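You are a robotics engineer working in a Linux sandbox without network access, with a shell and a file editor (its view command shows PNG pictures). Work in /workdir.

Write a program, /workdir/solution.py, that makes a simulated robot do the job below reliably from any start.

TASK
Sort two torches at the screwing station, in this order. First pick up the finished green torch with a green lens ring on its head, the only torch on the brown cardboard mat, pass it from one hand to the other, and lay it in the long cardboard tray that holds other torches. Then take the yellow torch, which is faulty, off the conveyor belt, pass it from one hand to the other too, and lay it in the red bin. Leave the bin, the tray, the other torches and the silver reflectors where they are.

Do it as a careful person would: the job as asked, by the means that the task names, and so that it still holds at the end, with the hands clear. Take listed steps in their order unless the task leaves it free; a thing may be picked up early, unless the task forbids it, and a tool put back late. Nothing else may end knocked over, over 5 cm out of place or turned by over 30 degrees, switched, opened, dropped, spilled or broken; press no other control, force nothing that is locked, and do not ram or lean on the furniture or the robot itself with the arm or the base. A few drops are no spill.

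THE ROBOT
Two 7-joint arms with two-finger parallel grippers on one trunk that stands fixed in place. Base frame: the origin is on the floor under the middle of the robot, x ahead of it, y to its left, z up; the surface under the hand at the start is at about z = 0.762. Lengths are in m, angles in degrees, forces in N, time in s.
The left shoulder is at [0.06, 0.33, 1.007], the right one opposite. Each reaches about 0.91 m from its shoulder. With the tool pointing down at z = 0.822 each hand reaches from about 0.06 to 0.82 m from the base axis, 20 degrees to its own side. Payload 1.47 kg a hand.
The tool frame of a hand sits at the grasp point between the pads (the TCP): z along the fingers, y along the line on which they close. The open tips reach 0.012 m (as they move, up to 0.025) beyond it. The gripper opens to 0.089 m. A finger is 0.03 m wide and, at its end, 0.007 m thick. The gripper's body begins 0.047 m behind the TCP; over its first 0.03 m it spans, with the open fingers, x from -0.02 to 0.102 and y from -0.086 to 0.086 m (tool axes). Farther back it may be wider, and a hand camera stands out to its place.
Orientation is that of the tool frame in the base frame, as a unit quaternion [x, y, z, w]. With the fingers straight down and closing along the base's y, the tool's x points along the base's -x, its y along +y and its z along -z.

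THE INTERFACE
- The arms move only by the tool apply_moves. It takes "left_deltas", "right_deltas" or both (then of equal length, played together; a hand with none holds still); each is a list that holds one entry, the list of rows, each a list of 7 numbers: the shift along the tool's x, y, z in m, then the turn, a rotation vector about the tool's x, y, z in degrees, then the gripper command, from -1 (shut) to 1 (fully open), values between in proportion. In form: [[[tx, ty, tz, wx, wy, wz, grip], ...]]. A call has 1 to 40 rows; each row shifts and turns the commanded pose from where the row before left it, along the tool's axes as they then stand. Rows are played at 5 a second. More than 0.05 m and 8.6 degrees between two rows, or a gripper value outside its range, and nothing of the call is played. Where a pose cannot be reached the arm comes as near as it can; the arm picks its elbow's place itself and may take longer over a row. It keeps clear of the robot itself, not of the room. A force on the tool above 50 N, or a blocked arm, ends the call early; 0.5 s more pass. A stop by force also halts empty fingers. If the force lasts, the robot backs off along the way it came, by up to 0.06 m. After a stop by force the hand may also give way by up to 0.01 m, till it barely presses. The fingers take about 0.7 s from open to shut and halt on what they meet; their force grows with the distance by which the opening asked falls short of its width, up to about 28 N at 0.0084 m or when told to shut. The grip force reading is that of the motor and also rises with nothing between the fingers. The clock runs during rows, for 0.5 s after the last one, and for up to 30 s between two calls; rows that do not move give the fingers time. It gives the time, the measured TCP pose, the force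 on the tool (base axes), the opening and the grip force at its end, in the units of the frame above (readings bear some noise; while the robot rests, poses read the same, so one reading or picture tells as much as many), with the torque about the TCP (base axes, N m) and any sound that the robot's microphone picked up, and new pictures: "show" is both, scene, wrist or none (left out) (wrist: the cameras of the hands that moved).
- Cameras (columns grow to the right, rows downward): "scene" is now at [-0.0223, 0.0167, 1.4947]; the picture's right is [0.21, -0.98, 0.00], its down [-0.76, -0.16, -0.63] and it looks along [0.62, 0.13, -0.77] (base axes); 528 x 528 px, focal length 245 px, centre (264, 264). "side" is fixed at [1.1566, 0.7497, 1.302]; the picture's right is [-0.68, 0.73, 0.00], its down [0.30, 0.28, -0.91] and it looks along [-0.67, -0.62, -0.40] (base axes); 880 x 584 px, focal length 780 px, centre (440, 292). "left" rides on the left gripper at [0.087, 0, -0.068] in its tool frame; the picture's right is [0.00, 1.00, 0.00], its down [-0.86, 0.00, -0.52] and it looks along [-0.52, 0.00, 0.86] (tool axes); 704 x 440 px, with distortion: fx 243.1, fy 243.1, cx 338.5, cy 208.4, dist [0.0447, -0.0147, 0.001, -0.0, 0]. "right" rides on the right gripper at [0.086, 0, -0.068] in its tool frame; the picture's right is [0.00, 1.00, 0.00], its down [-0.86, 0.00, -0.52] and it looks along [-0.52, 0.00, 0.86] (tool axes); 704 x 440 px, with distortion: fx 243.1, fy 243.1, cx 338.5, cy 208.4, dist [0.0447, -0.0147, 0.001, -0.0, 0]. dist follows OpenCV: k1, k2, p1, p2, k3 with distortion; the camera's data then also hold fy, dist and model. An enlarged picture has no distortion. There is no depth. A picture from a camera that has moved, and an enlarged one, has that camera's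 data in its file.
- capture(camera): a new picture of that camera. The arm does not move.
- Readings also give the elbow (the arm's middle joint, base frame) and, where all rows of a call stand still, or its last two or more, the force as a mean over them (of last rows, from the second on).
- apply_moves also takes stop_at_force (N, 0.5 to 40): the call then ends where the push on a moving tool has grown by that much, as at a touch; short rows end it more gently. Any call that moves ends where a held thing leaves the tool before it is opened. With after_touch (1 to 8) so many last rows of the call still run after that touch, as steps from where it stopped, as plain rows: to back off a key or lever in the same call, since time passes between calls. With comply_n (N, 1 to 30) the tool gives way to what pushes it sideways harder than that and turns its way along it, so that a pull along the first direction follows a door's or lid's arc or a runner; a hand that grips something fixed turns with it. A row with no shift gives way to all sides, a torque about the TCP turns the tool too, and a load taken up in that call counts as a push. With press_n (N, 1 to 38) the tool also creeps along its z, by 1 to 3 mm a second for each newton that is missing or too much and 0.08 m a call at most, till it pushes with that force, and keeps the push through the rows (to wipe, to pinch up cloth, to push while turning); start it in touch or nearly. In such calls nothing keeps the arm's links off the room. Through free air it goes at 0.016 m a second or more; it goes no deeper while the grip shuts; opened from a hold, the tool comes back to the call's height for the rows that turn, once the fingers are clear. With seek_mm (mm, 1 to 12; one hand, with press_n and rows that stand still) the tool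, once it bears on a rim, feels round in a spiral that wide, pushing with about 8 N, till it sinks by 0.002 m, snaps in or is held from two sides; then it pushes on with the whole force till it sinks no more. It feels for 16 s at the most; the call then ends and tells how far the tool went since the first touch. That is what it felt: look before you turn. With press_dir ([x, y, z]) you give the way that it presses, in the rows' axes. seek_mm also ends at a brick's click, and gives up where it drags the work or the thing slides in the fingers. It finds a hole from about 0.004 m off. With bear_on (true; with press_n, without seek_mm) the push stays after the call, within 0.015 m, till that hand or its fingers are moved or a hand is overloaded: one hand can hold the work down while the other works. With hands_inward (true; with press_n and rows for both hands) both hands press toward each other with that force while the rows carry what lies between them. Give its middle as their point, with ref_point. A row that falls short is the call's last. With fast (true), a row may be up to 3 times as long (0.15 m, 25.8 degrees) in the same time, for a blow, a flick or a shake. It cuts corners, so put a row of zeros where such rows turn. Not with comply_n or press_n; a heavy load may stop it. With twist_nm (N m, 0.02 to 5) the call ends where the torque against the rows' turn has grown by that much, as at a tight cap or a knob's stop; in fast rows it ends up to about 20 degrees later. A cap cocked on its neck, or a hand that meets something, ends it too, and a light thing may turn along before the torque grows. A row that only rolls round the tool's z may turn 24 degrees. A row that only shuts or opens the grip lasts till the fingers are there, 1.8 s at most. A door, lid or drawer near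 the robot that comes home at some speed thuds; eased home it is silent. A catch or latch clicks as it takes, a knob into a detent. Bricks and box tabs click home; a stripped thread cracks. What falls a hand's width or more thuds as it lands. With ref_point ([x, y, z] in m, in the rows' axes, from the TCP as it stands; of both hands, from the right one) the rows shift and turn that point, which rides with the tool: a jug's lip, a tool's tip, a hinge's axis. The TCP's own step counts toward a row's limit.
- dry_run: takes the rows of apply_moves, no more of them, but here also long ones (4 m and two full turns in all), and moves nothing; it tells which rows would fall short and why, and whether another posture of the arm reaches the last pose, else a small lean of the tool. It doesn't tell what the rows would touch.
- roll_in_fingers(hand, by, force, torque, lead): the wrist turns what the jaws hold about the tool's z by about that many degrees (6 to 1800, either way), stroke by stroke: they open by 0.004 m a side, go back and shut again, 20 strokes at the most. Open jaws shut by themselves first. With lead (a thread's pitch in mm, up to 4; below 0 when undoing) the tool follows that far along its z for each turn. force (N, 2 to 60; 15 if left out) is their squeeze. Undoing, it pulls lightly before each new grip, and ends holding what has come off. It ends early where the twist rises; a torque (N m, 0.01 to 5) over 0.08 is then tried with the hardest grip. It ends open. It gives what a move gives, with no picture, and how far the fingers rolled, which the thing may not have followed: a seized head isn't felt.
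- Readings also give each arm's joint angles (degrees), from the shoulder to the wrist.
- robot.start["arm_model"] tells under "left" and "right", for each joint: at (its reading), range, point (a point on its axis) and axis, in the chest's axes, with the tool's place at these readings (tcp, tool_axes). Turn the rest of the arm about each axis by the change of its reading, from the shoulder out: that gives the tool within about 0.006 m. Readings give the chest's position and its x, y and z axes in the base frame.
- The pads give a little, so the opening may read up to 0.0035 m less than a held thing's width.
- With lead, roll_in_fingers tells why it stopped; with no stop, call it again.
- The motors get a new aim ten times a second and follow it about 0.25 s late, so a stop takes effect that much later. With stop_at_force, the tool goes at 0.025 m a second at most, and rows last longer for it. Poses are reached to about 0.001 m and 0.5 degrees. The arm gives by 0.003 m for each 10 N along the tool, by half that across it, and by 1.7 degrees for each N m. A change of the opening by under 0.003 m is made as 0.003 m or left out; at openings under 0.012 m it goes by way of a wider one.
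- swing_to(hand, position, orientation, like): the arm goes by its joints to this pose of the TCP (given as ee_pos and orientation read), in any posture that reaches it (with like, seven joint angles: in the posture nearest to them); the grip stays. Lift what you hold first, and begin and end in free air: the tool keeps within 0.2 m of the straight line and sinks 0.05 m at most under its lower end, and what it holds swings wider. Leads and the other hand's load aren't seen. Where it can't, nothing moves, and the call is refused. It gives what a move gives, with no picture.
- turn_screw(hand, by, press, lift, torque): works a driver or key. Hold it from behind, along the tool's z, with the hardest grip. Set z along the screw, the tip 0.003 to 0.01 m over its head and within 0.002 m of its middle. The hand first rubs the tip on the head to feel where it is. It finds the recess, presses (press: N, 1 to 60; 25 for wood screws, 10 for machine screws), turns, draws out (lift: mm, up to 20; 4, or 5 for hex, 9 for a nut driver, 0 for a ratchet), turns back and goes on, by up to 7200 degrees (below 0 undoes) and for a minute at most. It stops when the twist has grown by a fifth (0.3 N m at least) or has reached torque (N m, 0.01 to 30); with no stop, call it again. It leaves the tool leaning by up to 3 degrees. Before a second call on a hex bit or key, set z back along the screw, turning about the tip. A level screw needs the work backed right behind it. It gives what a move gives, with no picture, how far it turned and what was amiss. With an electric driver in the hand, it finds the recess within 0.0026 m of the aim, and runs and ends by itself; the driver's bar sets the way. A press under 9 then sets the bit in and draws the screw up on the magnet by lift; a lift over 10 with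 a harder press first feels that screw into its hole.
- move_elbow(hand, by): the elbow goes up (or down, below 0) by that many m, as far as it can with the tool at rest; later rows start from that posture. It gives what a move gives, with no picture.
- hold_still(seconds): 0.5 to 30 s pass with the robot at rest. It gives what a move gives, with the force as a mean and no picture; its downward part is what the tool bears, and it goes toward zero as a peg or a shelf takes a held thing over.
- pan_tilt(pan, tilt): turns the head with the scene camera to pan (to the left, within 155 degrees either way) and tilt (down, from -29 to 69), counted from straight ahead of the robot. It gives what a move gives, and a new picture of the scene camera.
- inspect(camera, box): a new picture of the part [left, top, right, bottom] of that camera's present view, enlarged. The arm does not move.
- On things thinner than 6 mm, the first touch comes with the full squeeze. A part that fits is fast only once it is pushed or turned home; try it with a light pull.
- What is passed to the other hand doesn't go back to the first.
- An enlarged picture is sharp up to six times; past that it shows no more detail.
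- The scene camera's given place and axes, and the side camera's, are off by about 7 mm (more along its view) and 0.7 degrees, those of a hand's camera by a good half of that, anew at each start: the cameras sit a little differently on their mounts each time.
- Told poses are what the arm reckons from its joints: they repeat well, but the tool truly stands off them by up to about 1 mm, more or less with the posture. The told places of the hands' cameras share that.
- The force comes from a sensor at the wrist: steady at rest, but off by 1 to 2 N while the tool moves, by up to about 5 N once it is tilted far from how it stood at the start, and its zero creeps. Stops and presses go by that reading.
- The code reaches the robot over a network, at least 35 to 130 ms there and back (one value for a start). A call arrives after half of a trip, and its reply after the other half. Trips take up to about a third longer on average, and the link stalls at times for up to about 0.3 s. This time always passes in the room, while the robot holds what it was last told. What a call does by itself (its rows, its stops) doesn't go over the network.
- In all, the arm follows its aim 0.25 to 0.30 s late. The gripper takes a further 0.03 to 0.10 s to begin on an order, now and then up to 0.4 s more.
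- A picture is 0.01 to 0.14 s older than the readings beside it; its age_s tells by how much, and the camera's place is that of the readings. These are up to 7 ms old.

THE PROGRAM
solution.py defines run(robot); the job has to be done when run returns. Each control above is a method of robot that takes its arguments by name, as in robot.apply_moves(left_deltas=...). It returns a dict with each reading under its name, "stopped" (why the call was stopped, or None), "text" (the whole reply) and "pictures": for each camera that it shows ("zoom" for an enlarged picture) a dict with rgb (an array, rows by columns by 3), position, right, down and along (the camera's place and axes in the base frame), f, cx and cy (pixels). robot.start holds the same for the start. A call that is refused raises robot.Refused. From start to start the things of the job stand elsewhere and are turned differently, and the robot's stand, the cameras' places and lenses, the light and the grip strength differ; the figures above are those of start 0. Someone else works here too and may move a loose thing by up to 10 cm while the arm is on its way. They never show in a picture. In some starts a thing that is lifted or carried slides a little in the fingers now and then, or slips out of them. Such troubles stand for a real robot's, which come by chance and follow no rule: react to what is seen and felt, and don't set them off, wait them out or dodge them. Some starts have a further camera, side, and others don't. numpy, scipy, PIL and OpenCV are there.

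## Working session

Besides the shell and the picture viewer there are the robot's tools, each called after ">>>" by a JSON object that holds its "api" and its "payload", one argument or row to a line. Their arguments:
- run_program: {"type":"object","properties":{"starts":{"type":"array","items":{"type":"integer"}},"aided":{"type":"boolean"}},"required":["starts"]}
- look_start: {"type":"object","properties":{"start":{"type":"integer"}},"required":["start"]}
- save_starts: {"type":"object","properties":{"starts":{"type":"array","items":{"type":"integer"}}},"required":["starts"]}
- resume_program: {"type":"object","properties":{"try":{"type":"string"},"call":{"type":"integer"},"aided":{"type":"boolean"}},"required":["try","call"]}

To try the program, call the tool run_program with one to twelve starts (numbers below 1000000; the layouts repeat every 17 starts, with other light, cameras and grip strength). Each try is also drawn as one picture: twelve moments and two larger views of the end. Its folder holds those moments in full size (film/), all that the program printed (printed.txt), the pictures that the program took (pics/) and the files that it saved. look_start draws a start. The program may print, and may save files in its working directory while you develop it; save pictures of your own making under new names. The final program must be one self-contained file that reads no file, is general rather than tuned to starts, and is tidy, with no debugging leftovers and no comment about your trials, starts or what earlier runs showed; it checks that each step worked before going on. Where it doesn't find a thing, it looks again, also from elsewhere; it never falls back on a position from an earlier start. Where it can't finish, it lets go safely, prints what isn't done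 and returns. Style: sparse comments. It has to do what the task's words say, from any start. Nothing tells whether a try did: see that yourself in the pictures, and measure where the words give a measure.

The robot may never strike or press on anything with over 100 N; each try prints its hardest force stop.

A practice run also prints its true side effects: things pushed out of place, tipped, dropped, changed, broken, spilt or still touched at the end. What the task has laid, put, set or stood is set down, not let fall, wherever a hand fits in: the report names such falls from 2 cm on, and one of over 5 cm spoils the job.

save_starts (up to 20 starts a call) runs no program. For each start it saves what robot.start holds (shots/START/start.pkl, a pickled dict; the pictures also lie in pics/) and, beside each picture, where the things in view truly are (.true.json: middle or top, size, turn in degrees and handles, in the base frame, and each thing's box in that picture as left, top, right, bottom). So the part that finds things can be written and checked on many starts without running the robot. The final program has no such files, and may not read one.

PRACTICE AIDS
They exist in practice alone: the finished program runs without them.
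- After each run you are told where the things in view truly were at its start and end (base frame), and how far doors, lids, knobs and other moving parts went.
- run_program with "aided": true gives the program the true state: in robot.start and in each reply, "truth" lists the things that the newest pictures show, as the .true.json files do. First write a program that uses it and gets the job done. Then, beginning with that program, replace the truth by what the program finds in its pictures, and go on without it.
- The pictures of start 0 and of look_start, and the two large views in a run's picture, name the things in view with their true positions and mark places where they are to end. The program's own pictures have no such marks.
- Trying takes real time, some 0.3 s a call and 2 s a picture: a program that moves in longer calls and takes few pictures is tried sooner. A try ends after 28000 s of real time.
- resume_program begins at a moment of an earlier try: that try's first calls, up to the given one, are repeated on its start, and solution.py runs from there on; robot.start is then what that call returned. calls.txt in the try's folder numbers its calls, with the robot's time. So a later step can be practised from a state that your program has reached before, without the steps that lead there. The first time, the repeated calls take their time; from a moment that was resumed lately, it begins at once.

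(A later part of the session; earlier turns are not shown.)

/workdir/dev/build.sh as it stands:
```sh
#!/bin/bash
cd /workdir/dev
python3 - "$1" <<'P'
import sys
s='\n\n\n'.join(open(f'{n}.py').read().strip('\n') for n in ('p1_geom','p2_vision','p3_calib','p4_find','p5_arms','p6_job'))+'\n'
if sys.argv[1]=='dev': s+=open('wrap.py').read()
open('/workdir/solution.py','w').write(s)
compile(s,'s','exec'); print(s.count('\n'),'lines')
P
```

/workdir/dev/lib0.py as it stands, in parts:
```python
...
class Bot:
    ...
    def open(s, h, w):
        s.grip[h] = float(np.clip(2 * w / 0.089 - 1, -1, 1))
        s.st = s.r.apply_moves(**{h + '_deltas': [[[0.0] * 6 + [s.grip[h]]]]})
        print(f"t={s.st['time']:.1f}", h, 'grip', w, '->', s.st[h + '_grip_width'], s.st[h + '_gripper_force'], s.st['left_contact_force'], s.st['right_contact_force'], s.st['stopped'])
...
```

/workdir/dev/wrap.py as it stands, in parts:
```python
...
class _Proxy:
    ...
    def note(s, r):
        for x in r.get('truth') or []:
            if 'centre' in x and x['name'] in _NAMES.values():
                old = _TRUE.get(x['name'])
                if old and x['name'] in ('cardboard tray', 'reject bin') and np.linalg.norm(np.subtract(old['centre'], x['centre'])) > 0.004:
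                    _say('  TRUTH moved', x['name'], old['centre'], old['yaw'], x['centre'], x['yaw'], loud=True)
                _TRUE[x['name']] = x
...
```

```bash
cd /workdir; grep -v ' pic ' runs/005_start8/log.txt | cut -c1-190
```

```text
#3 t=5.6 24 l [0.419 0.219 1.06 ] [ 22 -30  -2 132  -6  66  22] w 0.0888 F [0.0, 0.3, -0.2] 
#3 t=5.6 24 r [ 0.42  -0.22   1.061] [ 39 -30 -15 132 -14  68  29] w 0.0888 F [-0.2, 0.1, 0.8] 
    find tray True [0.35  0.242 0.762] yaw 1 err [ 2. -7.] 0.3 share (np.float64(0.7142857142857143), 98)
    follow tray True [0.35  0.248 0.762] yaw 2 err [ 2. -1.] 0.5 share (np.float64(0.7674418604651163), 172)
    find red bin True [ 0.349 -0.2    0.762] yaw -9 err [-1.  0.] -0.8 share (np.float64(0.8867924528301887), 53)
    follow red bin True [ 0.349 -0.2    0.762] yaw -8 err [-1. -0.] -0.0 share (np.float64(1.0), 110)
    find green torch True [ 0.374 -0.036  0.786] yaw 0 err [-0. -1.  1.] 0.3 share (np.float64(1.0), 40)
#11 t=10.5 8 r [ 0.313 -0.036  0.969] [ 44 -25  13 146 -18  48  67] w 0.0888 F [-0.4, -0.2, 0.2] 
    follow green torch True [ 0.372 -0.034  0.788] yaw -0 err [-2.  1.  3.] -0.0 share (np.float64(1.0), 109)
#13 t=13.0 7 r [ 0.328 -0.035  0.866] [ 45  -5   3 140   0  45  48] w 0.06 F [0.1, -0.1, 0.5] 
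    follow green torch True [ 0.373 -0.034  0.788] yaw 0 err [-1.  1.  3.] 0.0 share (np.float64(1.0), 141)
#15 t=13.9 1 r [ 0.327 -0.035  0.855] [ 45  -4   3 141   0  42  48] w 0.06 F [0.0, 0.2, 0.2] 
#16 t=16.9 12 r [ 0.328 -0.035  0.795] [ 45   5   3 144   0  31  48] w 0.06 F [0.3, 0.2, 0.1] 
#18 t=18.7 1 r [ 0.329 -0.034  0.795] [ 45   5   3 143   0  31  48] w 0.0413 F [-0.2, 0.1, 0.1] 
#19 t=20.7 7 r [ 0.329 -0.035  0.95 ] [ 44 -12   4 133   1  60  47] w 0.0413 F [0.1, 0.2, -1.3] 
#20 t=24.7 17 l [0.48  0.145 0.99 ] [ 39  20 -52 131  90 109 -55] w 0.0701 F [0.5, 0.2, 0.1] 
#20 t=24.7 17 r [ 0.441 -0.035  0.991] [ 31   6 -24 140  98  88 -56] w 0.0413 F [1.5, 0.6, -2.0] 
    hold right [np.float64(-0.046), array([-0.   ,  0.   ,  0.012]), np.float64(-4.743), np.float64(1.0)] [ 0.487 -0.028  0.991] yaw -5 err [ 1. -2.  0.] -18.0
#23 t=25.9 2 l [0.506 0.103 0.992] [ 40  27 -48 122  94 112 -52] w 0.0701 F [0.4, 0.5, 0.2] 
    hold right [np.float64(-0.048), array([-0.   ,  0.   ,  0.011]), np.float64(-4.9), np.float64(1.0)] [ 0.488 -0.028  0.991] yaw -5 err [ 3. -2. -0.] -15.1
#26 t=27.1 2 l [0.501 0.032 0.991] [ 45  24 -43 123 100 103 -50] w 0.0701 F [0.2, 0.3, 0.2] 
    hold right [np.float64(-0.044), array([0.   , 0.   , 0.012]), np.float64(-4.928), np.float64(1.0)] [ 0.484 -0.027  0.991] yaw -5 err [-1. -1. -0.] -15.2
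#29 t=29.8 10 l [ 0.494 -0.016  0.991] [ 50  24 -41 123 105  98 -50] w 0.0701 F [0.4, 0.3, 0.0] 
#30 t=31.5 1 l [ 0.494 -0.016  0.991] [ 50  24 -41 123 105  98 -50] w 0.0428 F [0.1, 0.4, 1.1] 
#31 t=32.5 1 r [ 0.44  -0.035  0.991] [ 31   6 -23 140  98  87 -56] w 0.0696 F [1.8, 0.5, -0.4] 
#32 t=36.2 15 r [ 0.421 -0.22   1.059] [ 11 -29   6 132   0  65  17] w 0.0696 F [0.1, 0.0, 0.0] 
#33 t=39.6 14 l [0.36  0.159 0.95 ] [ 38 -27  -6 147  -7  56  37] w 0.0428 F [0.3, 0.0, 0.1] 
    hold left [np.float64(0.009), array([-0.   ,  0.   ,  0.011]), np.float64(-1.814), np.float64(1.0)] [0.352 0.159 0.938] yaw 2 err [-1. -0. -1.] -0.1
    follow tray True [0.348 0.246 0.762] yaw 2 err [ 0. -3.] 0.5 share (np.float64(0.6181102362204725), 254)
#36 t=40.7 2 l [0.358 0.158 0.879] [ 38 -19  -7 152  -6  44  37] w 0.0428 F [-0.3, 0.0, -0.3] 
    hold left [np.float64(0.009), array([-0.   ,  0.   ,  0.011]), np.float64(-1.788), np.float64(1.0)] [0.35  0.158 0.867] yaw 2 err [-1. -0. -1.] -0.2
    follow tray True [0.348 0.247 0.762] yaw 2 err [-0. -2.] 0.5 share (np.float64(0.5625), 176)
#39 t=41.7 1 l [0.358 0.159 0.876] [ 37 -19  -7 153  -6  44  36] w 0.0428 F [-0.1, 0.1, -0.2] 
#40 t=45.8 20 l [0.359 0.16  0.802] [ 37  -6  -7 157  -6  27  36] w 0.0428 F [-0.1, 0.2, -0.2] stopped in row 18 (left hand): the force on the tool changed by as much as was asked; the comma
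#41 t=46.8 1 l [0.359 0.16  0.802] [ 37  -6  -7 157  -5  27  36] w 0.0548 F [0.2, 0.2, -0.2] 
#42 t=48.5 6 l [0.358 0.16  0.95 ] [ 36 -26  -5 145  -4  58  35] w 0.0548 F [0.0, 0.4, -0.1] 
#43 t=50.5 5 l [0.292 0.159 0.971] [ 38 -53   8 163 -11  55  49] w 0.0888 F [-0.1, 0.3, -0.1] 
    follow green torch True [0.353 0.159 0.792] yaw 1 err [1. 0. 3.] 0.3 share (np.float64(0.954954954954955), 111)
#45 t=52.6 7 l [0.421 0.22  1.06 ] [ 32 -30 -10 132 -11  66  26] w 0.0888 F [0.0, 0.1, 0.1] 
    find yellow torch True [0.718 0.054 0.785] yaw 7 err [-9. -2.  4.] -0.1 share (np.float64(1.0), 25)
#47 t=55.9 10 l [0.658 0.053 0.97 ] [ 36  23 -10  93  -8  45  32] w 0.0888 F [0.2, -0.1, 0.2] 
    follow yellow torch True [0.727 0.056 0.784] yaw 7 err [  50. -183.    3.] 20.6 share (np.float64(1.0), 102)
#49 t=58.4 7 l [0.682 0.052 0.863] [29 45 -6 70  2 61 30] w 0.06 F [0.2, 0.6, 0.6] 
    follow yellow torch True [0.727 0.057 0.784] yaw 7 err [  18. -248.    3.] 31.6 share (np.float64(1.0), 143)
#51 t=59.2 1 l [0.682 0.051 0.852] [29 46 -6 71  2 59 30] w 0.06 F [0.0, 0.1, -0.1] 
#52 t=62.4 13 l [0.682 0.051 0.792] [29 50 -6 73  2 52 30] w 0.06 F [0.1, -0.1, 0.2] 
#54 t=64.0 1 l [0.682 0.051 0.792] [29 50 -6 73  2 52 30] w 0.0415 F [0.6, -0.2, 0.3] 
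#55 t=66.2 7 l [0.682 0.051 0.95 ] [28 42 -6 60  2 73 30] w 0.0415 F [0.2, -0.1, -0.9] 
#56 t=71.1 22 l [ 0.441 -0.036  0.99 ] [ 28   9  -9 136 107  80 -56] w 0.0415 F [0.3, -0.5, -1.0] 
#56 t=71.1 22 r [ 0.48  -0.215  0.99 ] [ 15  19 -37 127  80 111 -56] w 0.0696 F [1.8, 0.6, -0.7] 
    hold left [np.float64(-0.044), array([-0.   ,  0.   ,  0.014]), np.float64(0.902), np.float64(1.0)] [ 0.485 -0.051  0.989] yaw -1 err [-174.  206.  208.] 14.3
#59 t=72.1 1 r [ 0.491 -0.183  0.989] [ 18  18 -35 127  84 107 -55] w 0.0696 F [1.9, 0.6, -0.6] 
    hold left [np.float64(-0.044), array([-0.   ,  0.   ,  0.014]), np.float64(0.955), np.float64(1.0)] [ 0.484 -0.051  0.989] yaw -1 err [-175.  206.  208.] 14.3
#62 t=73.3 2 r [ 0.492 -0.114  0.99 ] [ 24  15 -30 130  91  98 -54] w 0.0696 F [2.0, 0.6, -0.4] 
    hold left [np.float64(-0.043), array([-0.   ,  0.   ,  0.014]), np.float64(1.342), np.float64(1.0)] [ 0.484 -0.052  0.989] yaw -1 err [-175.  205.  208.] 13.9
#65 t=76.1 10 r [ 0.49  -0.064  0.988] [ 30  15 -29 131  97  94 -53] w 0.0696 F [1.8, 0.5, -0.6] 
#66 t=77.8 1 r [ 0.49  -0.063  0.988] [ 30  15 -29 131  97  94 -53] w 0.0428 F [1.7, 0.5, -0.5] 
#67 t=79.0 1 l [ 0.441 -0.037  0.989] [ 28   9  -9 136 107  80 -56] w 0.0696 F [0.1, 0.0, -0.4] 
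#68 t=82.5 15 l [0.421 0.22  1.06 ] [  5 -30  11 133   2  65  15] w 0.0696 F [0.2, 0.1, -0.2] 
#69 t=85.9 14 r [ 0.355 -0.202  0.95 ] [ 14 -32  10 150   3  58  30] w 0.0428 F [-0.4, 0.2, -0.3] 
    hold right [np.float64(0.006), array([0.   , 0.   , 0.013]), np.float64(-0.607), np.float64(1.0)] [ 0.35  -0.202  0.937] yaw -8 err [-0. -1. -0.] 0.9
    follow red bin True [ 0.35  -0.2    0.762] yaw -8 err [-0. -0.] 0.4 share (np.float64(1.0), 52)
#72 t=87.1 2 r [ 0.355 -0.201  0.882] [ 14 -25  11 157   4  44  29] w 0.0428 F [0.0, 0.2, 0.1] 
    hold right [np.float64(0.007), array([0.   , 0.   , 0.013]), np.float64(-0.683), np.float64(1.0)] [ 0.349 -0.2    0.869] yaw -8 err [-1.  0. -0.] 1.2
    follow red bin True [ 0.35  -0.2    0.762] yaw -8 err [-0. -0.] 0.0 share (np.float64(1.0), 169)
#75 t=88.1 1 r [ 0.356 -0.201  0.876] [ 14 -24  11 157   3  44  30] w 0.0428 F [-0.4, 0.3, -0.1] 
#76 t=92.0 19 r [ 0.356 -0.201  0.801] [ 12 -11  13 162   0  25  33] w 0.0428 F [-0.7, -0.1, 0.6] stopped in row 17 (right hand): the force on the tool changed by as much as was asked; the c
#77 t=92.9 1 r [ 0.356 -0.201  0.801] [ 12 -11  13 162   0  25  33] w 0.0552 F [-0.4, 0.1, 0.0] 
#78 t=94.7 6 r [ 0.356 -0.202  0.95 ] [ 14 -32  10 150   4  58  28] w 0.0552 F [-0.1, 0.1, -0.5] 
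#79 t=96.5 5 r [ 0.29 -0.2   0.97] [ 22 -65  16 167   3  58  31] w 0.0888 F [-0.5, -0.1, -0.1] 
    follow yellow torch True [ 0.35  -0.2    0.791] yaw -8 err [-1.  0.  2.] -0.3 share (np.float64(0.9622641509433962), 106)
#81 t=98.5 6 r [ 0.422 -0.22   1.059] [ 13 -29   5 132  -1  66  18] w 0.0888 F [-0.5, 0.2, -0.1] 
```

View /workdir/runs/005_start8/film.png

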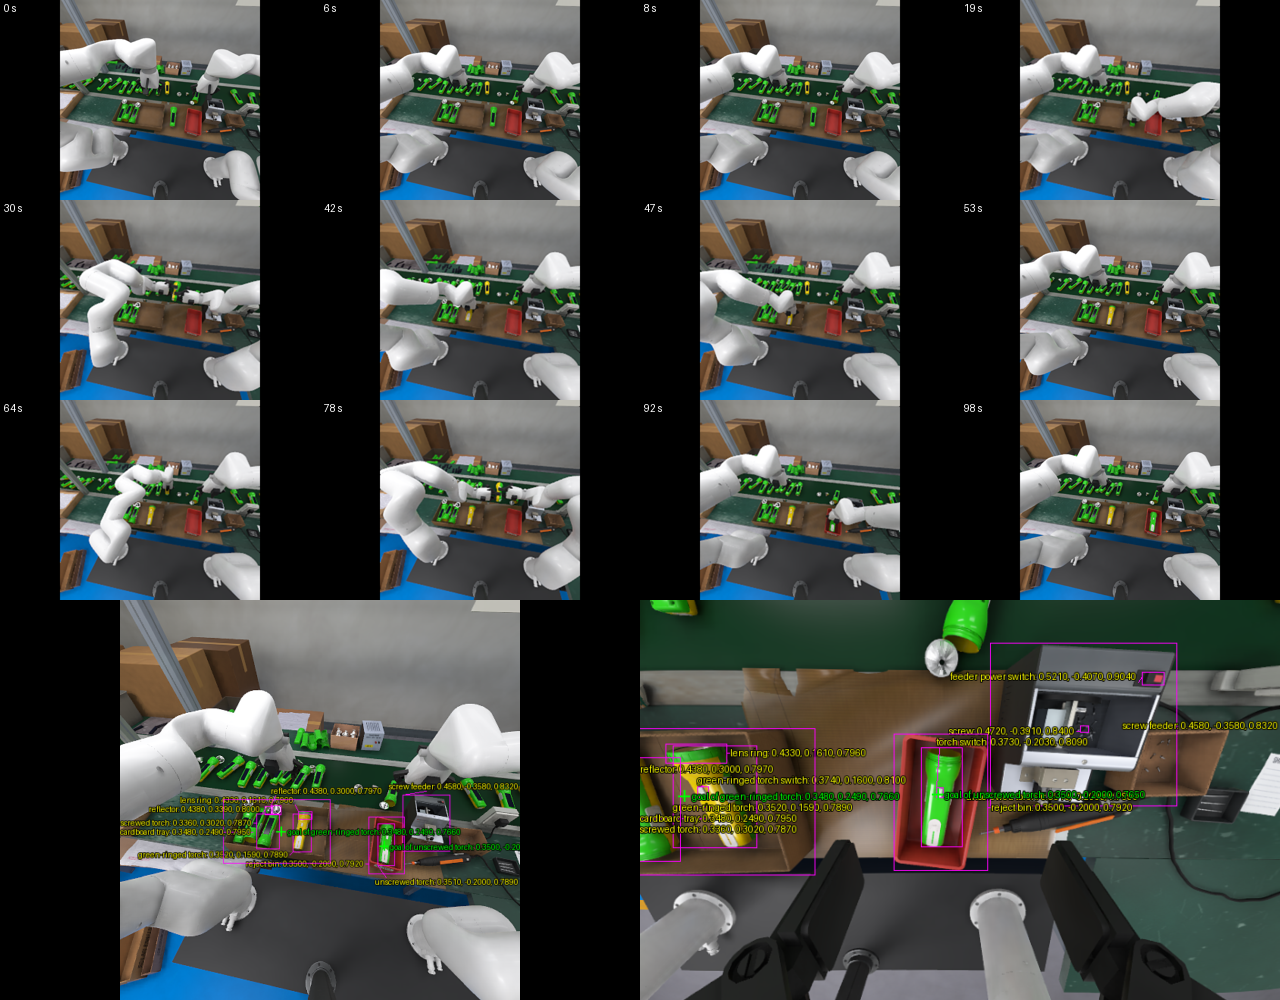

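```bash
cd /workdir/dev; python3 - <<'E'
s=open('wrap.py').read()
s=s.replace("for x in r.get('truth') or []:","for x in (r.get('truth') or [])[::-1]:")
open('wrap.py','w').write(s)
E
./build.sh dev
```

```text
1099 lines
```

>>> {"api": "run_program", "payload": {
  "starts": [1009,2030,3051,4072,5093,6114,7135,8156]
}}

```text
start 1009: the program ran to its end; ended at 106 s after 81 calls; force stops 0; side effects: none; picture: runs/006_start1009/film.png
truly, at the start (base frame, m): green-ringed torch middle [0.424, -0.035, 0.785], turned -90.0 degrees; cardboard tray top [0.398, 0.249, 0.766], turned -89.0 degrees; unscrewed torch middle [0.777, 0.056, 0.781], turned -83.0 degrees; red reject bin top [0.352, -0.176, 0.765], turned -70.0 degrees; reject bin middle [0.352, -0.176, 0.792], turned -70.0 degrees; cardboard tray middle [0.398, 0.249, 0.795], turned -89.0 degrees; reflector middle [0.488, 0.3, 0.796], turned 17.0 degrees; screwed torch middle [0.386, 0.302, 0.787], turned 92.0 degrees; screw feeder middle [0.508, -0.358, 0.832], turned -94.0 degrees; feeder power switch middle [0.571, -0.407, 0.904], turned to 12.0 degrees (shut -12.0, open 12.0); screwdriver bit middle [0.343, -0.315, 0.781], turned to -0.0 degrees (shut 0.0, open 360.0); fitted reflector middle [0.491, -0.035, 0.788], turned -90.0 degrees; lens ring middle [0.504, -0.035, 0.793], turned -90.0 degrees; reflector middle [0.488, 0.339, 0.8], turned -32.0 degrees; reflector middle [0.56, 0.254, 0.773], turned 50.0 degrees; screwed torch middle [0.409, 0.366, 0.787], turned 92.0 degrees
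truly, at the end (base frame, m): green-ringed torch middle [0.404, 0.158, 0.789], turned 90.0 degrees; cardboard tray top [0.398, 0.249, 0.766], turned -89.0 degrees; unscrewed torch middle [0.356, -0.173, 0.789], turned 110.0 degrees; red reject bin top [0.352, -0.176, 0.765], turned -70.0 degrees; green-ringed torch switch middle [0.425, 0.158, 0.81], slid to -0.0 (shut 0.0, open 0.005); torch switch middle [0.376, -0.166, 0.809], slid to -0.0 (shut 0.0, open 0.005); lens ring middle [0.484, 0.158, 0.796], turned 90.0 degrees; fitted reflector middle [0.47, 0.158, 0.791], turned 84.0 degrees; reflector middle [0.488, 0.3, 0.797], turned 17.0 degrees; green-ringed torch plug slider middle [0.341, 0.157, 0.795], slid to 0.0 (shut 0.0, open 0.016); cardboard tray middle [0.398, 0.249, 0.795], turned -89.0 degrees; feeder power switch middle [0.571, -0.407, 0.904], turned to 12.0 degrees (shut -12.0, open 12.0); screwed torch middle [0.386, 0.302, 0.787], turned 92.0 degrees; reject bin middle [0.352, -0.176, 0.792], turned -70.0 degrees; screw feeder middle [0.508, -0.358, 0.832], turned -94.0 degrees; torch plug slider middle [0.297, -0.195, 0.795], slid to 0.0 (shut 0.0, open 0.016)
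truly, parts that move: feeder power switch turns from -12 (shut) to 12 (open) degrees: 12 at the start, 12 to 12 on the way, 12 at the end; screwdriver bit turns from 0 (shut) to 360 (open) degrees: -0 at the start, -0 to -0 on the way, -0 at the end; green-ringed torch plug slider slides from 0 (shut) to 16 (open) mm: 0 at the start, 0 to 0 on the way, 0 at the end; green-ringed torch switch slides from 0 (shut) to 5 (open) mm: 0 at the start, 0 to 0 on the way, -0 at the end; screwdriver lever turns from 0 (shut) to 4 (open) degrees: -0 at the start, -0 to -0 on the way, -0 at the end; torch plug slider slides from 0 (shut) to 16 (open) mm: 0 at the start, 0 to 0 on the way, 0 at the end; torch switch slides from 0 (shut) to 5 (open) mm: 0 at the start, 0 to 0 on the way, -0 at the end
calls 81 pics 38 t 105.9

start 2030: the program ran to its end; ended at 101 s after 81 calls; force stops 0; side effects: none; picture: runs/006_start2030/film.png
truly, at the start (base frame, m): green-ringed torch middle [0.424, -0.035, 0.785], turned -90.0 degrees; cardboard tray top [0.392, 0.386, 0.765], turned -88.0 degrees; unscrewed torch middle [0.777, 0.056, 0.781], turned -83.0 degrees; red reject bin top [0.44, -0.185, 0.765], turned -90.0 degrees; reject bin middle [0.44, -0.185, 0.792], turned -90.0 degrees; reflector middle [0.56, 0.254, 0.773], turned 50.0 degrees; fitted reflector middle [0.491, -0.035, 0.788], turned -90.0 degrees; lens ring middle [0.504, -0.035, 0.793], turned -90.0 degrees; cardboard tray middle [0.392, 0.386, 0.794], turned -88.0 degrees; screwdriver bit middle [0.343, -0.315, 0.781], turned to -0.0 degrees (shut 0.0, open 360.0); reflector middle [0.481, 0.433, 0.793], turned 22.0 degrees; screwed torch middle [0.38, 0.438, 0.787], turned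 92.0 degrees; screw feeder middle [0.508, -0.358, 0.832], turned -94.0 degrees; feeder power switch middle [0.571, -0.407, 0.904], turned to 12.0 degrees (shut -12.0, open 12.0); reflector middle [0.482, 0.471, 0.789], turned -61.0 degrees; reflector middle [0.613, -0.208, 0.771], turned -68.0 degrees
truly, at the end (base frame, m): green-ringed torch middle [0.401, 0.299, 0.787], turned 91.0 degrees; cardboard tray top [0.392, 0.386, 0.765], turned -88.0 degrees; unscrewed torch middle [0.442, -0.186, 0.789], turned 90.0 degrees; red reject bin top [0.44, -0.185, 0.765], turned -90.0 degrees; torch switch middle [0.464, -0.186, 0.809], slid to -0.0 (shut 0.0, open 0.005); green-ringed torch switch middle [0.423, 0.3, 0.808], slid to -0.0 (shut 0.0, open 0.005); torch plug slider middle [0.379, -0.186, 0.795], slid to 0.0 (shut 0.0, open 0.016); reject bin middle [0.44, -0.185, 0.792], turned -90.0 degrees; lens ring middle [0.482, 0.302, 0.795], turned 91.0 degrees; feeder power switch middle [0.571, -0.407, 0.904], turned to 12.0 degrees (shut -12.0, open 12.0); fitted reflector middle [0.468, 0.302, 0.79], turned 86.0 degrees; green-ringed torch plug slider middle [0.338, 0.298, 0.793], slid to 0.0 (shut 0.0, open 0.016); screw middle [0.512, -0.388, 0.84], turned 61.0 degrees; screw feeder middle [0.508, -0.358, 0.832], turned -94.0 degrees; screw middle [0.51, -0.397, 0.84], turned 169.0 degrees; screw middle [0.534, -0.382, 0.84], turned 121.0 degrees
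truly, parts that move: screwdriver bit turns from 0 (shut) to 360 (open) degrees: -0 at the start, -0 to -0 on the way, -0 at the end; feeder power switch turns from -12 (shut) to 12 (open) degrees: 12 at the start, 12 to 12 on the way, 12 at the end; screwdriver lever turns from 0 (shut) to 4 (open) degrees: -0 at the start, -0 to -0 on the way, -0 at the end; green-ringed torch plug slider slides from 0 (shut) to 16 (open) mm: 0 at the start, 0 to 0 on the way, 0 at the end; green-ringed torch switch slides from 0 (shut) to 5 (open) mm: 0 at the start, 0 to 0 on the way, -0 at the end; torch plug slider slides from 0 (shut) to 16 (open) mm: 0 at the start, 0 to 0 on the way, 0 at the end; torch switch slides from 0 (shut) to 5 (open) mm: 0 at the start, 0 to 0 on the way, -0 at the end
calls 81 pics 38 t 100.5

start 3051: the program ran to its end; ended at 108 s after 81 calls; force stops 0; side effects: none; picture: runs/006_start3051/film.png
truly, at the start (base frame, m): green-ringed torch middle [0.374, -0.035, 0.785], turned -90.0 degrees; cardboard tray top [0.348, 0.249, 0.766], turned -89.0 degrees; unscrewed torch middle [0.727, 0.056, 0.781], turned -83.0 degrees; red reject bin top [0.35, -0.2, 0.765], turned -98.0 degrees; lens ring middle [0.454, -0.035, 0.793], turned -90.0 degrees; fitted reflector middle [0.441, -0.035, 0.788], turned -90.0 degrees; reject bin middle [0.35, -0.2, 0.792], turned -98.0 degrees; screw middle [0.378, -0.351, 0.849], turned -94.0 degrees; reflector middle [0.563, -0.208, 0.771], turned -68.0 degrees; screw feeder middle [0.458, -0.358, 0.832], turned -94.0 degrees; reflector middle [0.438, 0.3, 0.796], turned 17.0 degrees; feeder power switch middle [0.521, -0.407, 0.904], turned to 12.0 degrees (shut -12.0, open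 12.0); reflector middle [0.438, 0.339, 0.8], turned -32.0 degrees; cardboard tray middle [0.348, 0.249, 0.795], turned -89.0 degrees; screwed torch middle [0.336, 0.302, 0.787], turned 92.0 degrees; screw middle [0.493, -0.399, 0.84], turned -101.0 degrees
truly, at the end (base frame, m): green-ringed torch middle [0.351, 0.158, 0.789], turned 91.0 degrees; cardboard tray top [0.348, 0.249, 0.766], turned -89.0 degrees; unscrewed torch middle [0.351, -0.2, 0.789], turned 82.0 degrees; red reject bin top [0.35, -0.2, 0.765], turned -98.0 degrees; torch switch middle [0.373, -0.203, 0.809], slid to -0.0 (shut 0.0, open 0.005); green-ringed torch switch middle [0.373, 0.159, 0.81], slid to -0.0 (shut 0.0, open 0.005); feeder power switch middle [0.521, -0.407, 0.904], turned to 12.0 degrees (shut -12.0, open 12.0); lens ring middle [0.432, 0.159, 0.796], turned 91.0 degrees; reflector middle [0.438, 0.3, 0.797], turned 17.0 degrees; fitted reflector middle [0.418, 0.16, 0.791], turned 85.0 degrees; screw feeder middle [0.458, -0.358, 0.832], turned -94.0 degrees; reflector middle [0.438, 0.339, 0.8], turned -32.0 degrees; reject bin middle [0.35, -0.2, 0.792], turned -98.0 degrees; cardboard tray middle [0.348, 0.249, 0.795], turned -89.0 degrees; screwed torch middle [0.336, 0.302, 0.787], turned 92.0 degrees; torch plug slider middle [0.289, -0.192, 0.795], slid to 0.0 (shut 0.0, open 0.016)
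truly, parts that move: feeder power switch turns from -12 (shut) to 12 (open) degrees: 12 at the start, 12 to 12 on the way, 12 at the end; screwdriver bit turns from 0 (shut) to 360 (open) degrees: -0 at the start, -0 to -0 on the way, -0 at the end; green-ringed torch plug slider slides from 0 (shut) to 16 (open) mm: 0 at the start, 0 to 0 on the way, 0 at the end; green-ringed torch switch slides from 0 (shut) to 5 (open) mm: 0 at the start, 0 to 0 on the way, -0 at the end; screwdriver lever turns from 0 (shut) to 4 (open) degrees: -0 at the start, -0 to -0 on the way, -0 at the end; torch plug slider slides from 0 (shut) to 16 (open) mm: 0 at the start, 0 to 0 on the way, 0 at the end; torch switch slides from 0 (shut) to 5 (open) mm: 0 at the start, 0 to 0 on the way, -0 at the end
calls 81 pics 38 t 107.8

start 4072: the program ran to its end; ended at 103 s after 88 calls; force stops 0; side effects: none; picture: runs/006_start4072/film.png
truly, at the start (base frame, m): green-ringed torch middle [0.474, -0.035, 0.785], turned -90.0 degrees; cardboard tray top [0.448, 0.249, 0.766], turned -89.0 degrees; unscrewed torch middle [0.827, 0.057, 0.781], turned -83.0 degrees; red reject bin top [0.417, -0.164, 0.765], turned -84.0 degrees; reject bin middle [0.417, -0.164, 0.792], turned -84.0 degrees; cardboard tray middle [0.448, 0.249, 0.795], turned -88.0 degrees; screwed torch middle [0.436, 0.302, 0.787], turned 92.0 degrees; reflector middle [0.537, 0.3, 0.796], turned 17.0 degrees; fitted reflector middle [0.541, -0.035, 0.788], turned -90.0 degrees; lens ring middle [0.554, -0.035, 0.793], turned -90.0 degrees; reflector middle [0.538, 0.339, 0.8], turned -32.0 degrees; screwed torch middle [0.459, 0.366, 0.787], turned 92.0 degrees; screwdriver bit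 middle [0.393, -0.315, 0.781], turned to -0.0 degrees (shut 0.0, open 360.0); reflector middle [0.609, 0.254, 0.773], turned 50.0 degrees; screw feeder middle [0.558, -0.357, 0.832], turned -93.0 degrees; reflector middle [0.538, 0.421, 0.823], turned -15.0 degrees
truly, at the end (base frame, m): green-ringed torch middle [0.451, 0.194, 0.789], turned 92.0 degrees; cardboard tray top [0.448, 0.249, 0.766], turned -88.0 degrees; unscrewed torch middle [0.418, -0.163, 0.789], turned 96.0 degrees; red reject bin top [0.417, -0.164, 0.765], turned -84.0 degrees; green-ringed torch switch middle [0.473, 0.195, 0.81], slid to -0.0 (shut 0.0, open 0.005); torch switch middle [0.439, -0.161, 0.809], slid to 0.0 (shut 0.0, open 0.005); green-ringed torch plug slider middle [0.388, 0.192, 0.795], slid to 0.0 (shut 0.0, open 0.016); torch plug slider middle [0.355, -0.17, 0.795], slid to 0.0 (shut 0.0, open 0.016); cardboard tray middle [0.448, 0.249, 0.795], turned -88.0 degrees; reject bin middle [0.417, -0.164, 0.792], turned -84.0 degrees; screwed torch middle [0.436, 0.302, 0.787], turned 92.0 degrees; fitted reflector middle [0.518, 0.197, 0.791], turned 86.0 degrees; lens ring middle [0.531, 0.196, 0.796], turned 92.0 degrees; screwdriver bit middle [0.393, -0.315, 0.781], turned to -0.0 degrees (shut 0.0, open 360.0); reflector middle [0.537, 0.3, 0.797], turned 17.0 degrees; reflector middle [0.538, 0.339, 0.8], turned -32.0 degrees
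truly, parts that move: screwdriver bit turns from 0 (shut) to 360 (open) degrees: -0 at the start, -0 to -0 on the way, -0 at the end; feeder power switch turns from -12 (shut) to 12 (open) degrees: 12 at the start, 12 to 12 on the way, 12 at the end; screwdriver lever turns from 0 (shut) to 4 (open) degrees: -0 at the start, -0 to -0 on the way, -0 at the end; green-ringed torch plug slider slides from 0 (shut) to 16 (open) mm: 0 at the start, 0 to 0 on the way, 0 at the end; green-ringed torch switch slides from 0 (shut) to 5 (open) mm: -0 at the start, -0 to -0 on the way, -0 at the end; torch plug slider slides from 0 (shut) to 16 (open) mm: 0 at the start, 0 to 0 on the way, 0 at the end; torch switch slides from 0 (shut) to 5 (open) mm: 0 at the start, 0 to 0 on the way, 0 at the end
    follow tray False [0.448 0.247 0.762] yaw 2 share (np.float64(0.3150684931506849), 73)
calls 88 pics 43 t 102.9

start 5093: the program ran to its end; ended at 101 s after 81 calls; force stops 0; side effects: none; picture: runs/006_start5093/film.png
truly, at the start (base frame, m): green-ringed torch middle [0.424, -0.035, 0.785], turned -90.0 degrees; cardboard tray top [0.398, 0.249, 0.766], turned -89.0 degrees; unscrewed torch middle [0.777, 0.056, 0.781], turned -83.0 degrees; red reject bin top [0.449, -0.163, 0.765], turned 99.0 degrees; feeder power switch middle [0.571, -0.407, 0.904], turned to 12.0 degrees (shut -12.0, open 12.0); screw middle [0.446, -0.352, 0.849], turned -94.0 degrees; screw middle [0.441, -0.351, 0.849], turned -94.0 degrees; screw middle [0.437, -0.351, 0.849], turned -94.0 degrees; screw middle [0.433, -0.351, 0.849], turned -94.0 degrees; screw middle [0.428, -0.351, 0.849], turned -94.0 degrees; screw middle [0.534, -0.382, 0.84], turned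 121.0 degrees; screw feeder middle [0.508, -0.358, 0.832], turned -94.0 degrees; screw middle [0.536, -0.389, 0.84], turned 46.0 degrees; screw middle [0.543, -0.399, 0.84], turned -101.0 degrees; screw middle [0.528, -0.401, 0.84], turned 34.0 degrees; reject bin middle [0.449, -0.163, 0.792], turned 99.0 degrees
truly, at the end (base frame, m): green-ringed torch middle [0.4, 0.16, 0.789], turned 92.0 degrees; cardboard tray top [0.398, 0.249, 0.766], turned -89.0 degrees; unscrewed torch middle [0.45, -0.164, 0.789], turned 99.0 degrees; red reject bin top [0.449, -0.163, 0.765], turned 99.0 degrees; green-ringed torch switch middle [0.422, 0.161, 0.81], slid to -0.0 (shut 0.0, open 0.005); torch switch middle [0.472, -0.16, 0.809], slid to -0.0 (shut 0.0, open 0.005); torch plug slider middle [0.388, -0.174, 0.795], slid to 0.0 (shut 0.0, open 0.016); lens ring middle [0.481, 0.163, 0.796], turned 92.0 degrees; fitted reflector middle [0.467, 0.163, 0.791], turned 86.0 degrees; reflector middle [0.488, 0.3, 0.797], turned 17.0 degrees; cardboard tray middle [0.398, 0.249, 0.795], turned -89.0 degrees; green-ringed torch plug slider middle [0.337, 0.159, 0.795], slid to 0.0 (shut 0.0, open 0.016); screwed torch middle [0.386, 0.302, 0.787], turned 92.0 degrees; feeder power switch middle [0.571, -0.407, 0.904], turned to 12.0 degrees (shut -12.0, open 12.0); reject bin middle [0.449, -0.163, 0.792], turned 99.0 degrees; screw middle [0.519, -0.38, 0.84], turned -133.0 degrees
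truly, parts that move: feeder power switch turns from -12 (shut) to 12 (open) degrees: 12 at the start, 12 to 12 on the way, 12 at the end; screwdriver bit turns from 0 (shut) to 360 (open) degrees: -0 at the start, -0 to -0 on the way, -0 at the end; green-ringed torch plug slider slides from 0 (shut) to 16 (open) mm: 0 at the start, 0 to 0 on the way, 0 at the end; green-ringed torch switch slides from 0 (shut) to 5 (open) mm: 0 at the start, 0 to 0 on the way, -0 at the end; screwdriver lever turns from 0 (shut) to 4 (open) degrees: -0 at the start, -0 to -0 on the way, -0 at the end; torch plug slider slides from 0 (shut) to 16 (open) mm: -0 at the start, -0 to -0 on the way, 0 at the end; torch switch slides from 0 (shut) to 5 (open) mm: 0 at the start, 0 to 0 on the way, -0 at the end
  POSTURE 62 right [-83.  78.  90. 142.  28.  27. -23.] [0.1468, -0.6081, 1.0678]
  POSTURE 65 right [-74.  80.  90. 141.  29.  18. -24.] [0.191, -0.5929, 1.0569]
  POSTURE 66 right [-74.  80.  90. 141.  29.  18. -24.] [0.191, -0.592, 1.0568]
calls 81 pics 38 t 100.6

start 6114: the program ran to its end; ended at 107 s after 81 calls; force stops 0; side effects: none; picture: runs/006_start6114/film.png
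truly, at the start (base frame, m): green-ringed torch middle [0.424, -0.035, 0.785], turned -90.0 degrees; cardboard tray top [0.393, 0.277, 0.766], turned -89.0 degrees; unscrewed torch middle [0.777, 0.056, 0.781], turned -83.0 degrees; red reject bin top [0.415, -0.214, 0.765], turned -90.0 degrees; reject bin middle [0.415, -0.214, 0.792], turned -90.0 degrees; cardboard tray middle [0.393, 0.277, 0.795], turned -89.0 degrees; screw feeder middle [0.508, -0.358, 0.832], turned -94.0 degrees; feeder power switch middle [0.571, -0.407, 0.904], turned to 12.0 degrees (shut -12.0, open 12.0); reflector middle [0.483, 0.325, 0.794], turned 22.0 degrees; screwdriver bit middle [0.343, -0.315, 0.781], turned to -0.0 degrees (shut 0.0, open 360.0); screwed torch middle [0.382, 0.33, 0.787], turned 91.0 degrees; fitted reflector middle [0.491, -0.035, 0.788], turned -90.0 degrees; lens ring middle [0.504, -0.035, 0.793], turned -90.0 degrees; reflector middle [0.482, 0.364, 0.798], turned -38.0 degrees; reflector middle [0.56, 0.254, 0.773], turned 50.0 degrees; reflector middle [0.613, -0.208, 0.771], turned -68.0 degrees
truly, at the end (base frame, m): green-ringed torch middle [0.395, 0.187, 0.789], turned 91.0 degrees; cardboard tray top [0.393, 0.277, 0.766], turned -89.0 degrees; unscrewed torch middle [0.417, -0.215, 0.789], turned 90.0 degrees; red reject bin top [0.415, -0.214, 0.765], turned -90.0 degrees; torch switch middle [0.439, -0.215, 0.809], slid to 0.0 (shut 0.0, open 0.005); green-ringed torch switch middle [0.417, 0.187, 0.81], slid to -0.0 (shut 0.0, open 0.005); lens ring middle [0.476, 0.188, 0.796], turned 91.0 degrees; torch plug slider middle [0.354, -0.215, 0.795], slid to 0.0 (shut 0.0, open 0.016); fitted reflector middle [0.462, 0.189, 0.791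], turned 86.0 degrees; reject bin middle [0.415, -0.214, 0.792], turned -90.0 degrees; green-ringed torch plug slider middle [0.332, 0.185, 0.795], slid to 0.0 (shut 0.0, open 0.016); feeder power switch middle [0.571, -0.407, 0.904], turned to 12.0 degrees (shut -12.0, open 12.0); cardboard tray middle [0.393, 0.277, 0.795], turned -89.0 degrees; screw middle [0.519, -0.38, 0.84], turned -133.0 degrees; reflector middle [0.483, 0.325, 0.794], turned 22.0 degrees; screw feeder middle [0.508, -0.358, 0.832], turned -94.0 degrees
truly, parts that move: feeder power switch turns from -12 (shut) to 12 (open) degrees: 12 at the start, 12 to 12 on the way, 12 at the end; screwdriver bit turns from 0 (shut) to 360 (open) degrees: -0 at the start, -0 to -0 on the way, -0 at the end; green-ringed torch plug slider slides from 0 (shut) to 16 (open) mm: 0 at the start, 0 to 0 on the way, 0 at the end; green-ringed torch switch slides from 0 (shut) to 5 (open) mm: -0 at the start, -0 to -0 on the way, -0 at the end; screwdriver lever turns from 0 (shut) to 4 (open) degrees: -0 at the start, -0 to -0 on the way, -0 at the end; torch plug slider slides from 0 (shut) to 16 (open) mm: 0 at the start, 0 to 0 on the way, 0 at the end; torch switch slides from 0 (shut) to 5 (open) mm: 0 at the start, 0 to 0 on the way, 0 at the end
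calls 81 pics 38 t 106.7

start 7135: the program ran to its end; ended at 106 s after 81 calls; force stops 0; side effects: none; picture: runs/006_start7135/film.png
truly, at the start (base frame, m): green-ringed torch middle [0.424, -0.035, 0.785], turned -90.0 degrees; cardboard tray top [0.398, 0.249, 0.766], turned -89.0 degrees; unscrewed torch middle [0.777, 0.056, 0.781], turned -83.0 degrees; red reject bin top [0.414, -0.158, 0.765], turned 86.0 degrees; reject bin middle [0.414, -0.158, 0.792], turned 86.0 degrees; fitted reflector middle [0.491, -0.035, 0.788], turned -90.0 degrees; lens ring middle [0.504, -0.035, 0.793], turned -90.0 degrees; screw middle [0.428, -0.351, 0.849], turned -94.0 degrees; cardboard tray middle [0.398, 0.249, 0.795], turned -89.0 degrees; reflector middle [0.488, 0.3, 0.796], turned 17.0 degrees; screwed torch middle [0.386, 0.302, 0.787], turned 92.0 degrees; screw feeder middle [0.508, -0.358, 0.832], turned -94.0 degrees; screwdriver bit middle [0.343, -0.315, 0.781], turned to -0.0 degrees (shut 0.0, open 360.0); reflector middle [0.488, 0.339, 0.8], turned -32.0 degrees; reflector middle [0.613, -0.208, 0.771], turned -68.0 degrees; reflector middle [0.56, 0.254, 0.773], turned 50.0 degrees
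truly, at the end (base frame, m): green-ringed torch middle [0.402, 0.159, 0.789], turned 91.0 degrees; cardboard tray top [0.398, 0.249, 0.766], turned -89.0 degrees; unscrewed torch middle [0.414, -0.158, 0.789], turned 85.0 degrees; red reject bin top [0.414, -0.158, 0.765], turned 86.0 degrees; green-ringed torch switch middle [0.424, 0.16, 0.81], slid to -0.0 (shut 0.0, open 0.005); torch switch middle [0.436, -0.159, 0.809], slid to -0.0 (shut 0.0, open 0.005); lens ring middle [0.483, 0.161, 0.796], turned 91.0 degrees; fitted reflector middle [0.469, 0.162, 0.791], turned 86.0 degrees; reflector middle [0.488, 0.3, 0.797], turned 17.0 degrees; cardboard tray middle [0.398, 0.249, 0.795], turned -89.0 degrees; torch plug slider middle [0.352, -0.153, 0.795], slid to 0.0 (shut 0.0, open 0.016); green-ringed torch plug slider middle [0.339, 0.158, 0.795], slid to 0.0 (shut 0.0, open 0.016); screwed torch middle [0.386, 0.302, 0.787], turned 92.0 degrees; feeder power switch middle [0.571, -0.407, 0.904], turned to 12.0 degrees (shut -12.0, open 12.0); reject bin middle [0.414, -0.158, 0.792], turned 86.0 degrees; screw middle [0.512, -0.388, 0.84], turned 61.0 degrees
truly, parts that move: screwdriver bit turns from 0 (shut) to 360 (open) degrees: -0 at the start, -0 to -0 on the way, -0 at the end; feeder power switch turns from -12 (shut) to 12 (open) degrees: 12 at the start, 12 to 12 on the way, 12 at the end; green-ringed torch plug slider slides from 0 (shut) to 16 (open) mm: 0 at the start, 0 to 0 on the way, 0 at the end; green-ringed torch switch slides from 0 (shut) to 5 (open) mm: -0 at the start, -0 to -0 on the way, -0 at the end; screwdriver lever turns from 0 (shut) to 4 (open) degrees: -0 at the start, -0 to -0 on the way, -0 at the end; torch plug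 slider slides from 0 (shut) to 16 (open) mm: 0 at the start, 0 to 0 on the way, 0 at the end; torch switch slides from 0 (shut) to 5 (open) mm: 0 at the start, 0 to 0 on the way, -0 at the end
calls 81 pics 38 t 105.7

start 8156: the program ran to its end; ended at 107 s after 87 calls; force stops 0; side effects: none; picture: runs/006_start8156/film.png
truly, at the start (base frame, m): green-ringed torch middle [0.374, -0.035, 0.785], turned -90.0 degrees; cardboard tray top [0.348, 0.249, 0.766], turned -89.0 degrees; unscrewed torch middle [0.727, 0.056, 0.781], turned -83.0 degrees; red reject bin top [0.303, -0.188, 0.765], turned 78.0 degrees; reflector middle [0.438, 0.3, 0.796], turned 17.0 degrees; reflector middle [0.438, 0.339, 0.8], turned -32.0 degrees; reflector middle [0.51, 0.254, 0.773], turned 50.0 degrees; reflector middle [0.438, 0.421, 0.823], turned -15.0 degrees; cardboard tray middle [0.348, 0.249, 0.795], turned -89.0 degrees; screwed torch middle [0.336, 0.302, 0.787], turned 92.0 degrees; feeder power switch middle [0.521, -0.407, 0.904], turned to 12.0 degrees (shut -12.0, open 12.0); screw feeder middle [0.458, -0.358, 0.832], turned -94.0 degrees; screwed torch middle [0.359, 0.366, 0.787], turned 92.0 degrees; reject bin middle [0.303, -0.188, 0.792], turned 78.0 degrees; lens ring middle [0.454, -0.035, 0.793], turned -90.0 degrees; fitted reflector middle [0.441, -0.035, 0.788], turned -90.0 degrees
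truly, at the end (base frame, m): green-ringed torch middle [0.352, 0.194, 0.789], turned 91.0 degrees; cardboard tray top [0.348, 0.249, 0.766], turned -89.0 degrees; unscrewed torch middle [0.305, -0.188, 0.789], turned 78.0 degrees; red reject bin top [0.303, -0.188, 0.765], turned 78.0 degrees; green-ringed torch switch middle [0.373, 0.194, 0.81], slid to -0.0 (shut 0.0, open 0.005); feeder power switch middle [0.521, -0.407, 0.904], turned to 12.0 degrees (shut -12.0, open 12.0); lens ring middle [0.432, 0.195, 0.796], turned 91.0 degrees; fitted reflector middle [0.419, 0.196, 0.792], turned 86.0 degrees; torch switch middle [0.326, -0.192, 0.809], slid to -0.0 (shut 0.0, open 0.005); reflector middle [0.438, 0.3, 0.797], turned 17.0 degrees; screw feeder middle [0.458, -0.358, 0.832], turned -94.0 degrees; reflector middle [0.438, 0.339, 0.8], turned -32.0 degrees; cardboard tray middle [0.348, 0.249, 0.795], turned -89.0 degrees; screw middle [0.493, -0.399, 0.84], turned -101.0 degrees; screwed torch middle [0.336, 0.302, 0.787], turned 92.0 degrees; green-ringed torch plug slider middle [0.289, 0.192, 0.795], slid to 0.0 (shut 0.0, open 0.016)
truly, parts that move: feeder power switch turns from -12 (shut) to 12 (open) degrees: 12 at the start, 12 to 12 on the way, 12 at the end; screwdriver bit turns from 0 (shut) to 360 (open) degrees: -0 at the start, -0 to -0 on the way, -0 at the end; green-ringed torch plug slider slides from 0 (shut) to 16 (open) mm: 0 at the start, 0 to 0 on the way, 0 at the end; green-ringed torch switch slides from 0 (shut) to 5 (open) mm: 0 at the start, 0 to 0 on the way, -0 at the end; screwdriver lever turns from 0 (shut) to 4 (open) degrees: -0 at the start, -0 to -0 on the way, -0 at the end; torch plug slider slides from 0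 (shut) to 16 (open) mm: 0 at the start, 0 to 0 on the way, 0 at the end; torch switch slides from 0 (shut) to 5 (open) mm: -0 at the start, -0 to -0 on the way, -0 at the end
calls 87 pics 42 t 107.1
```

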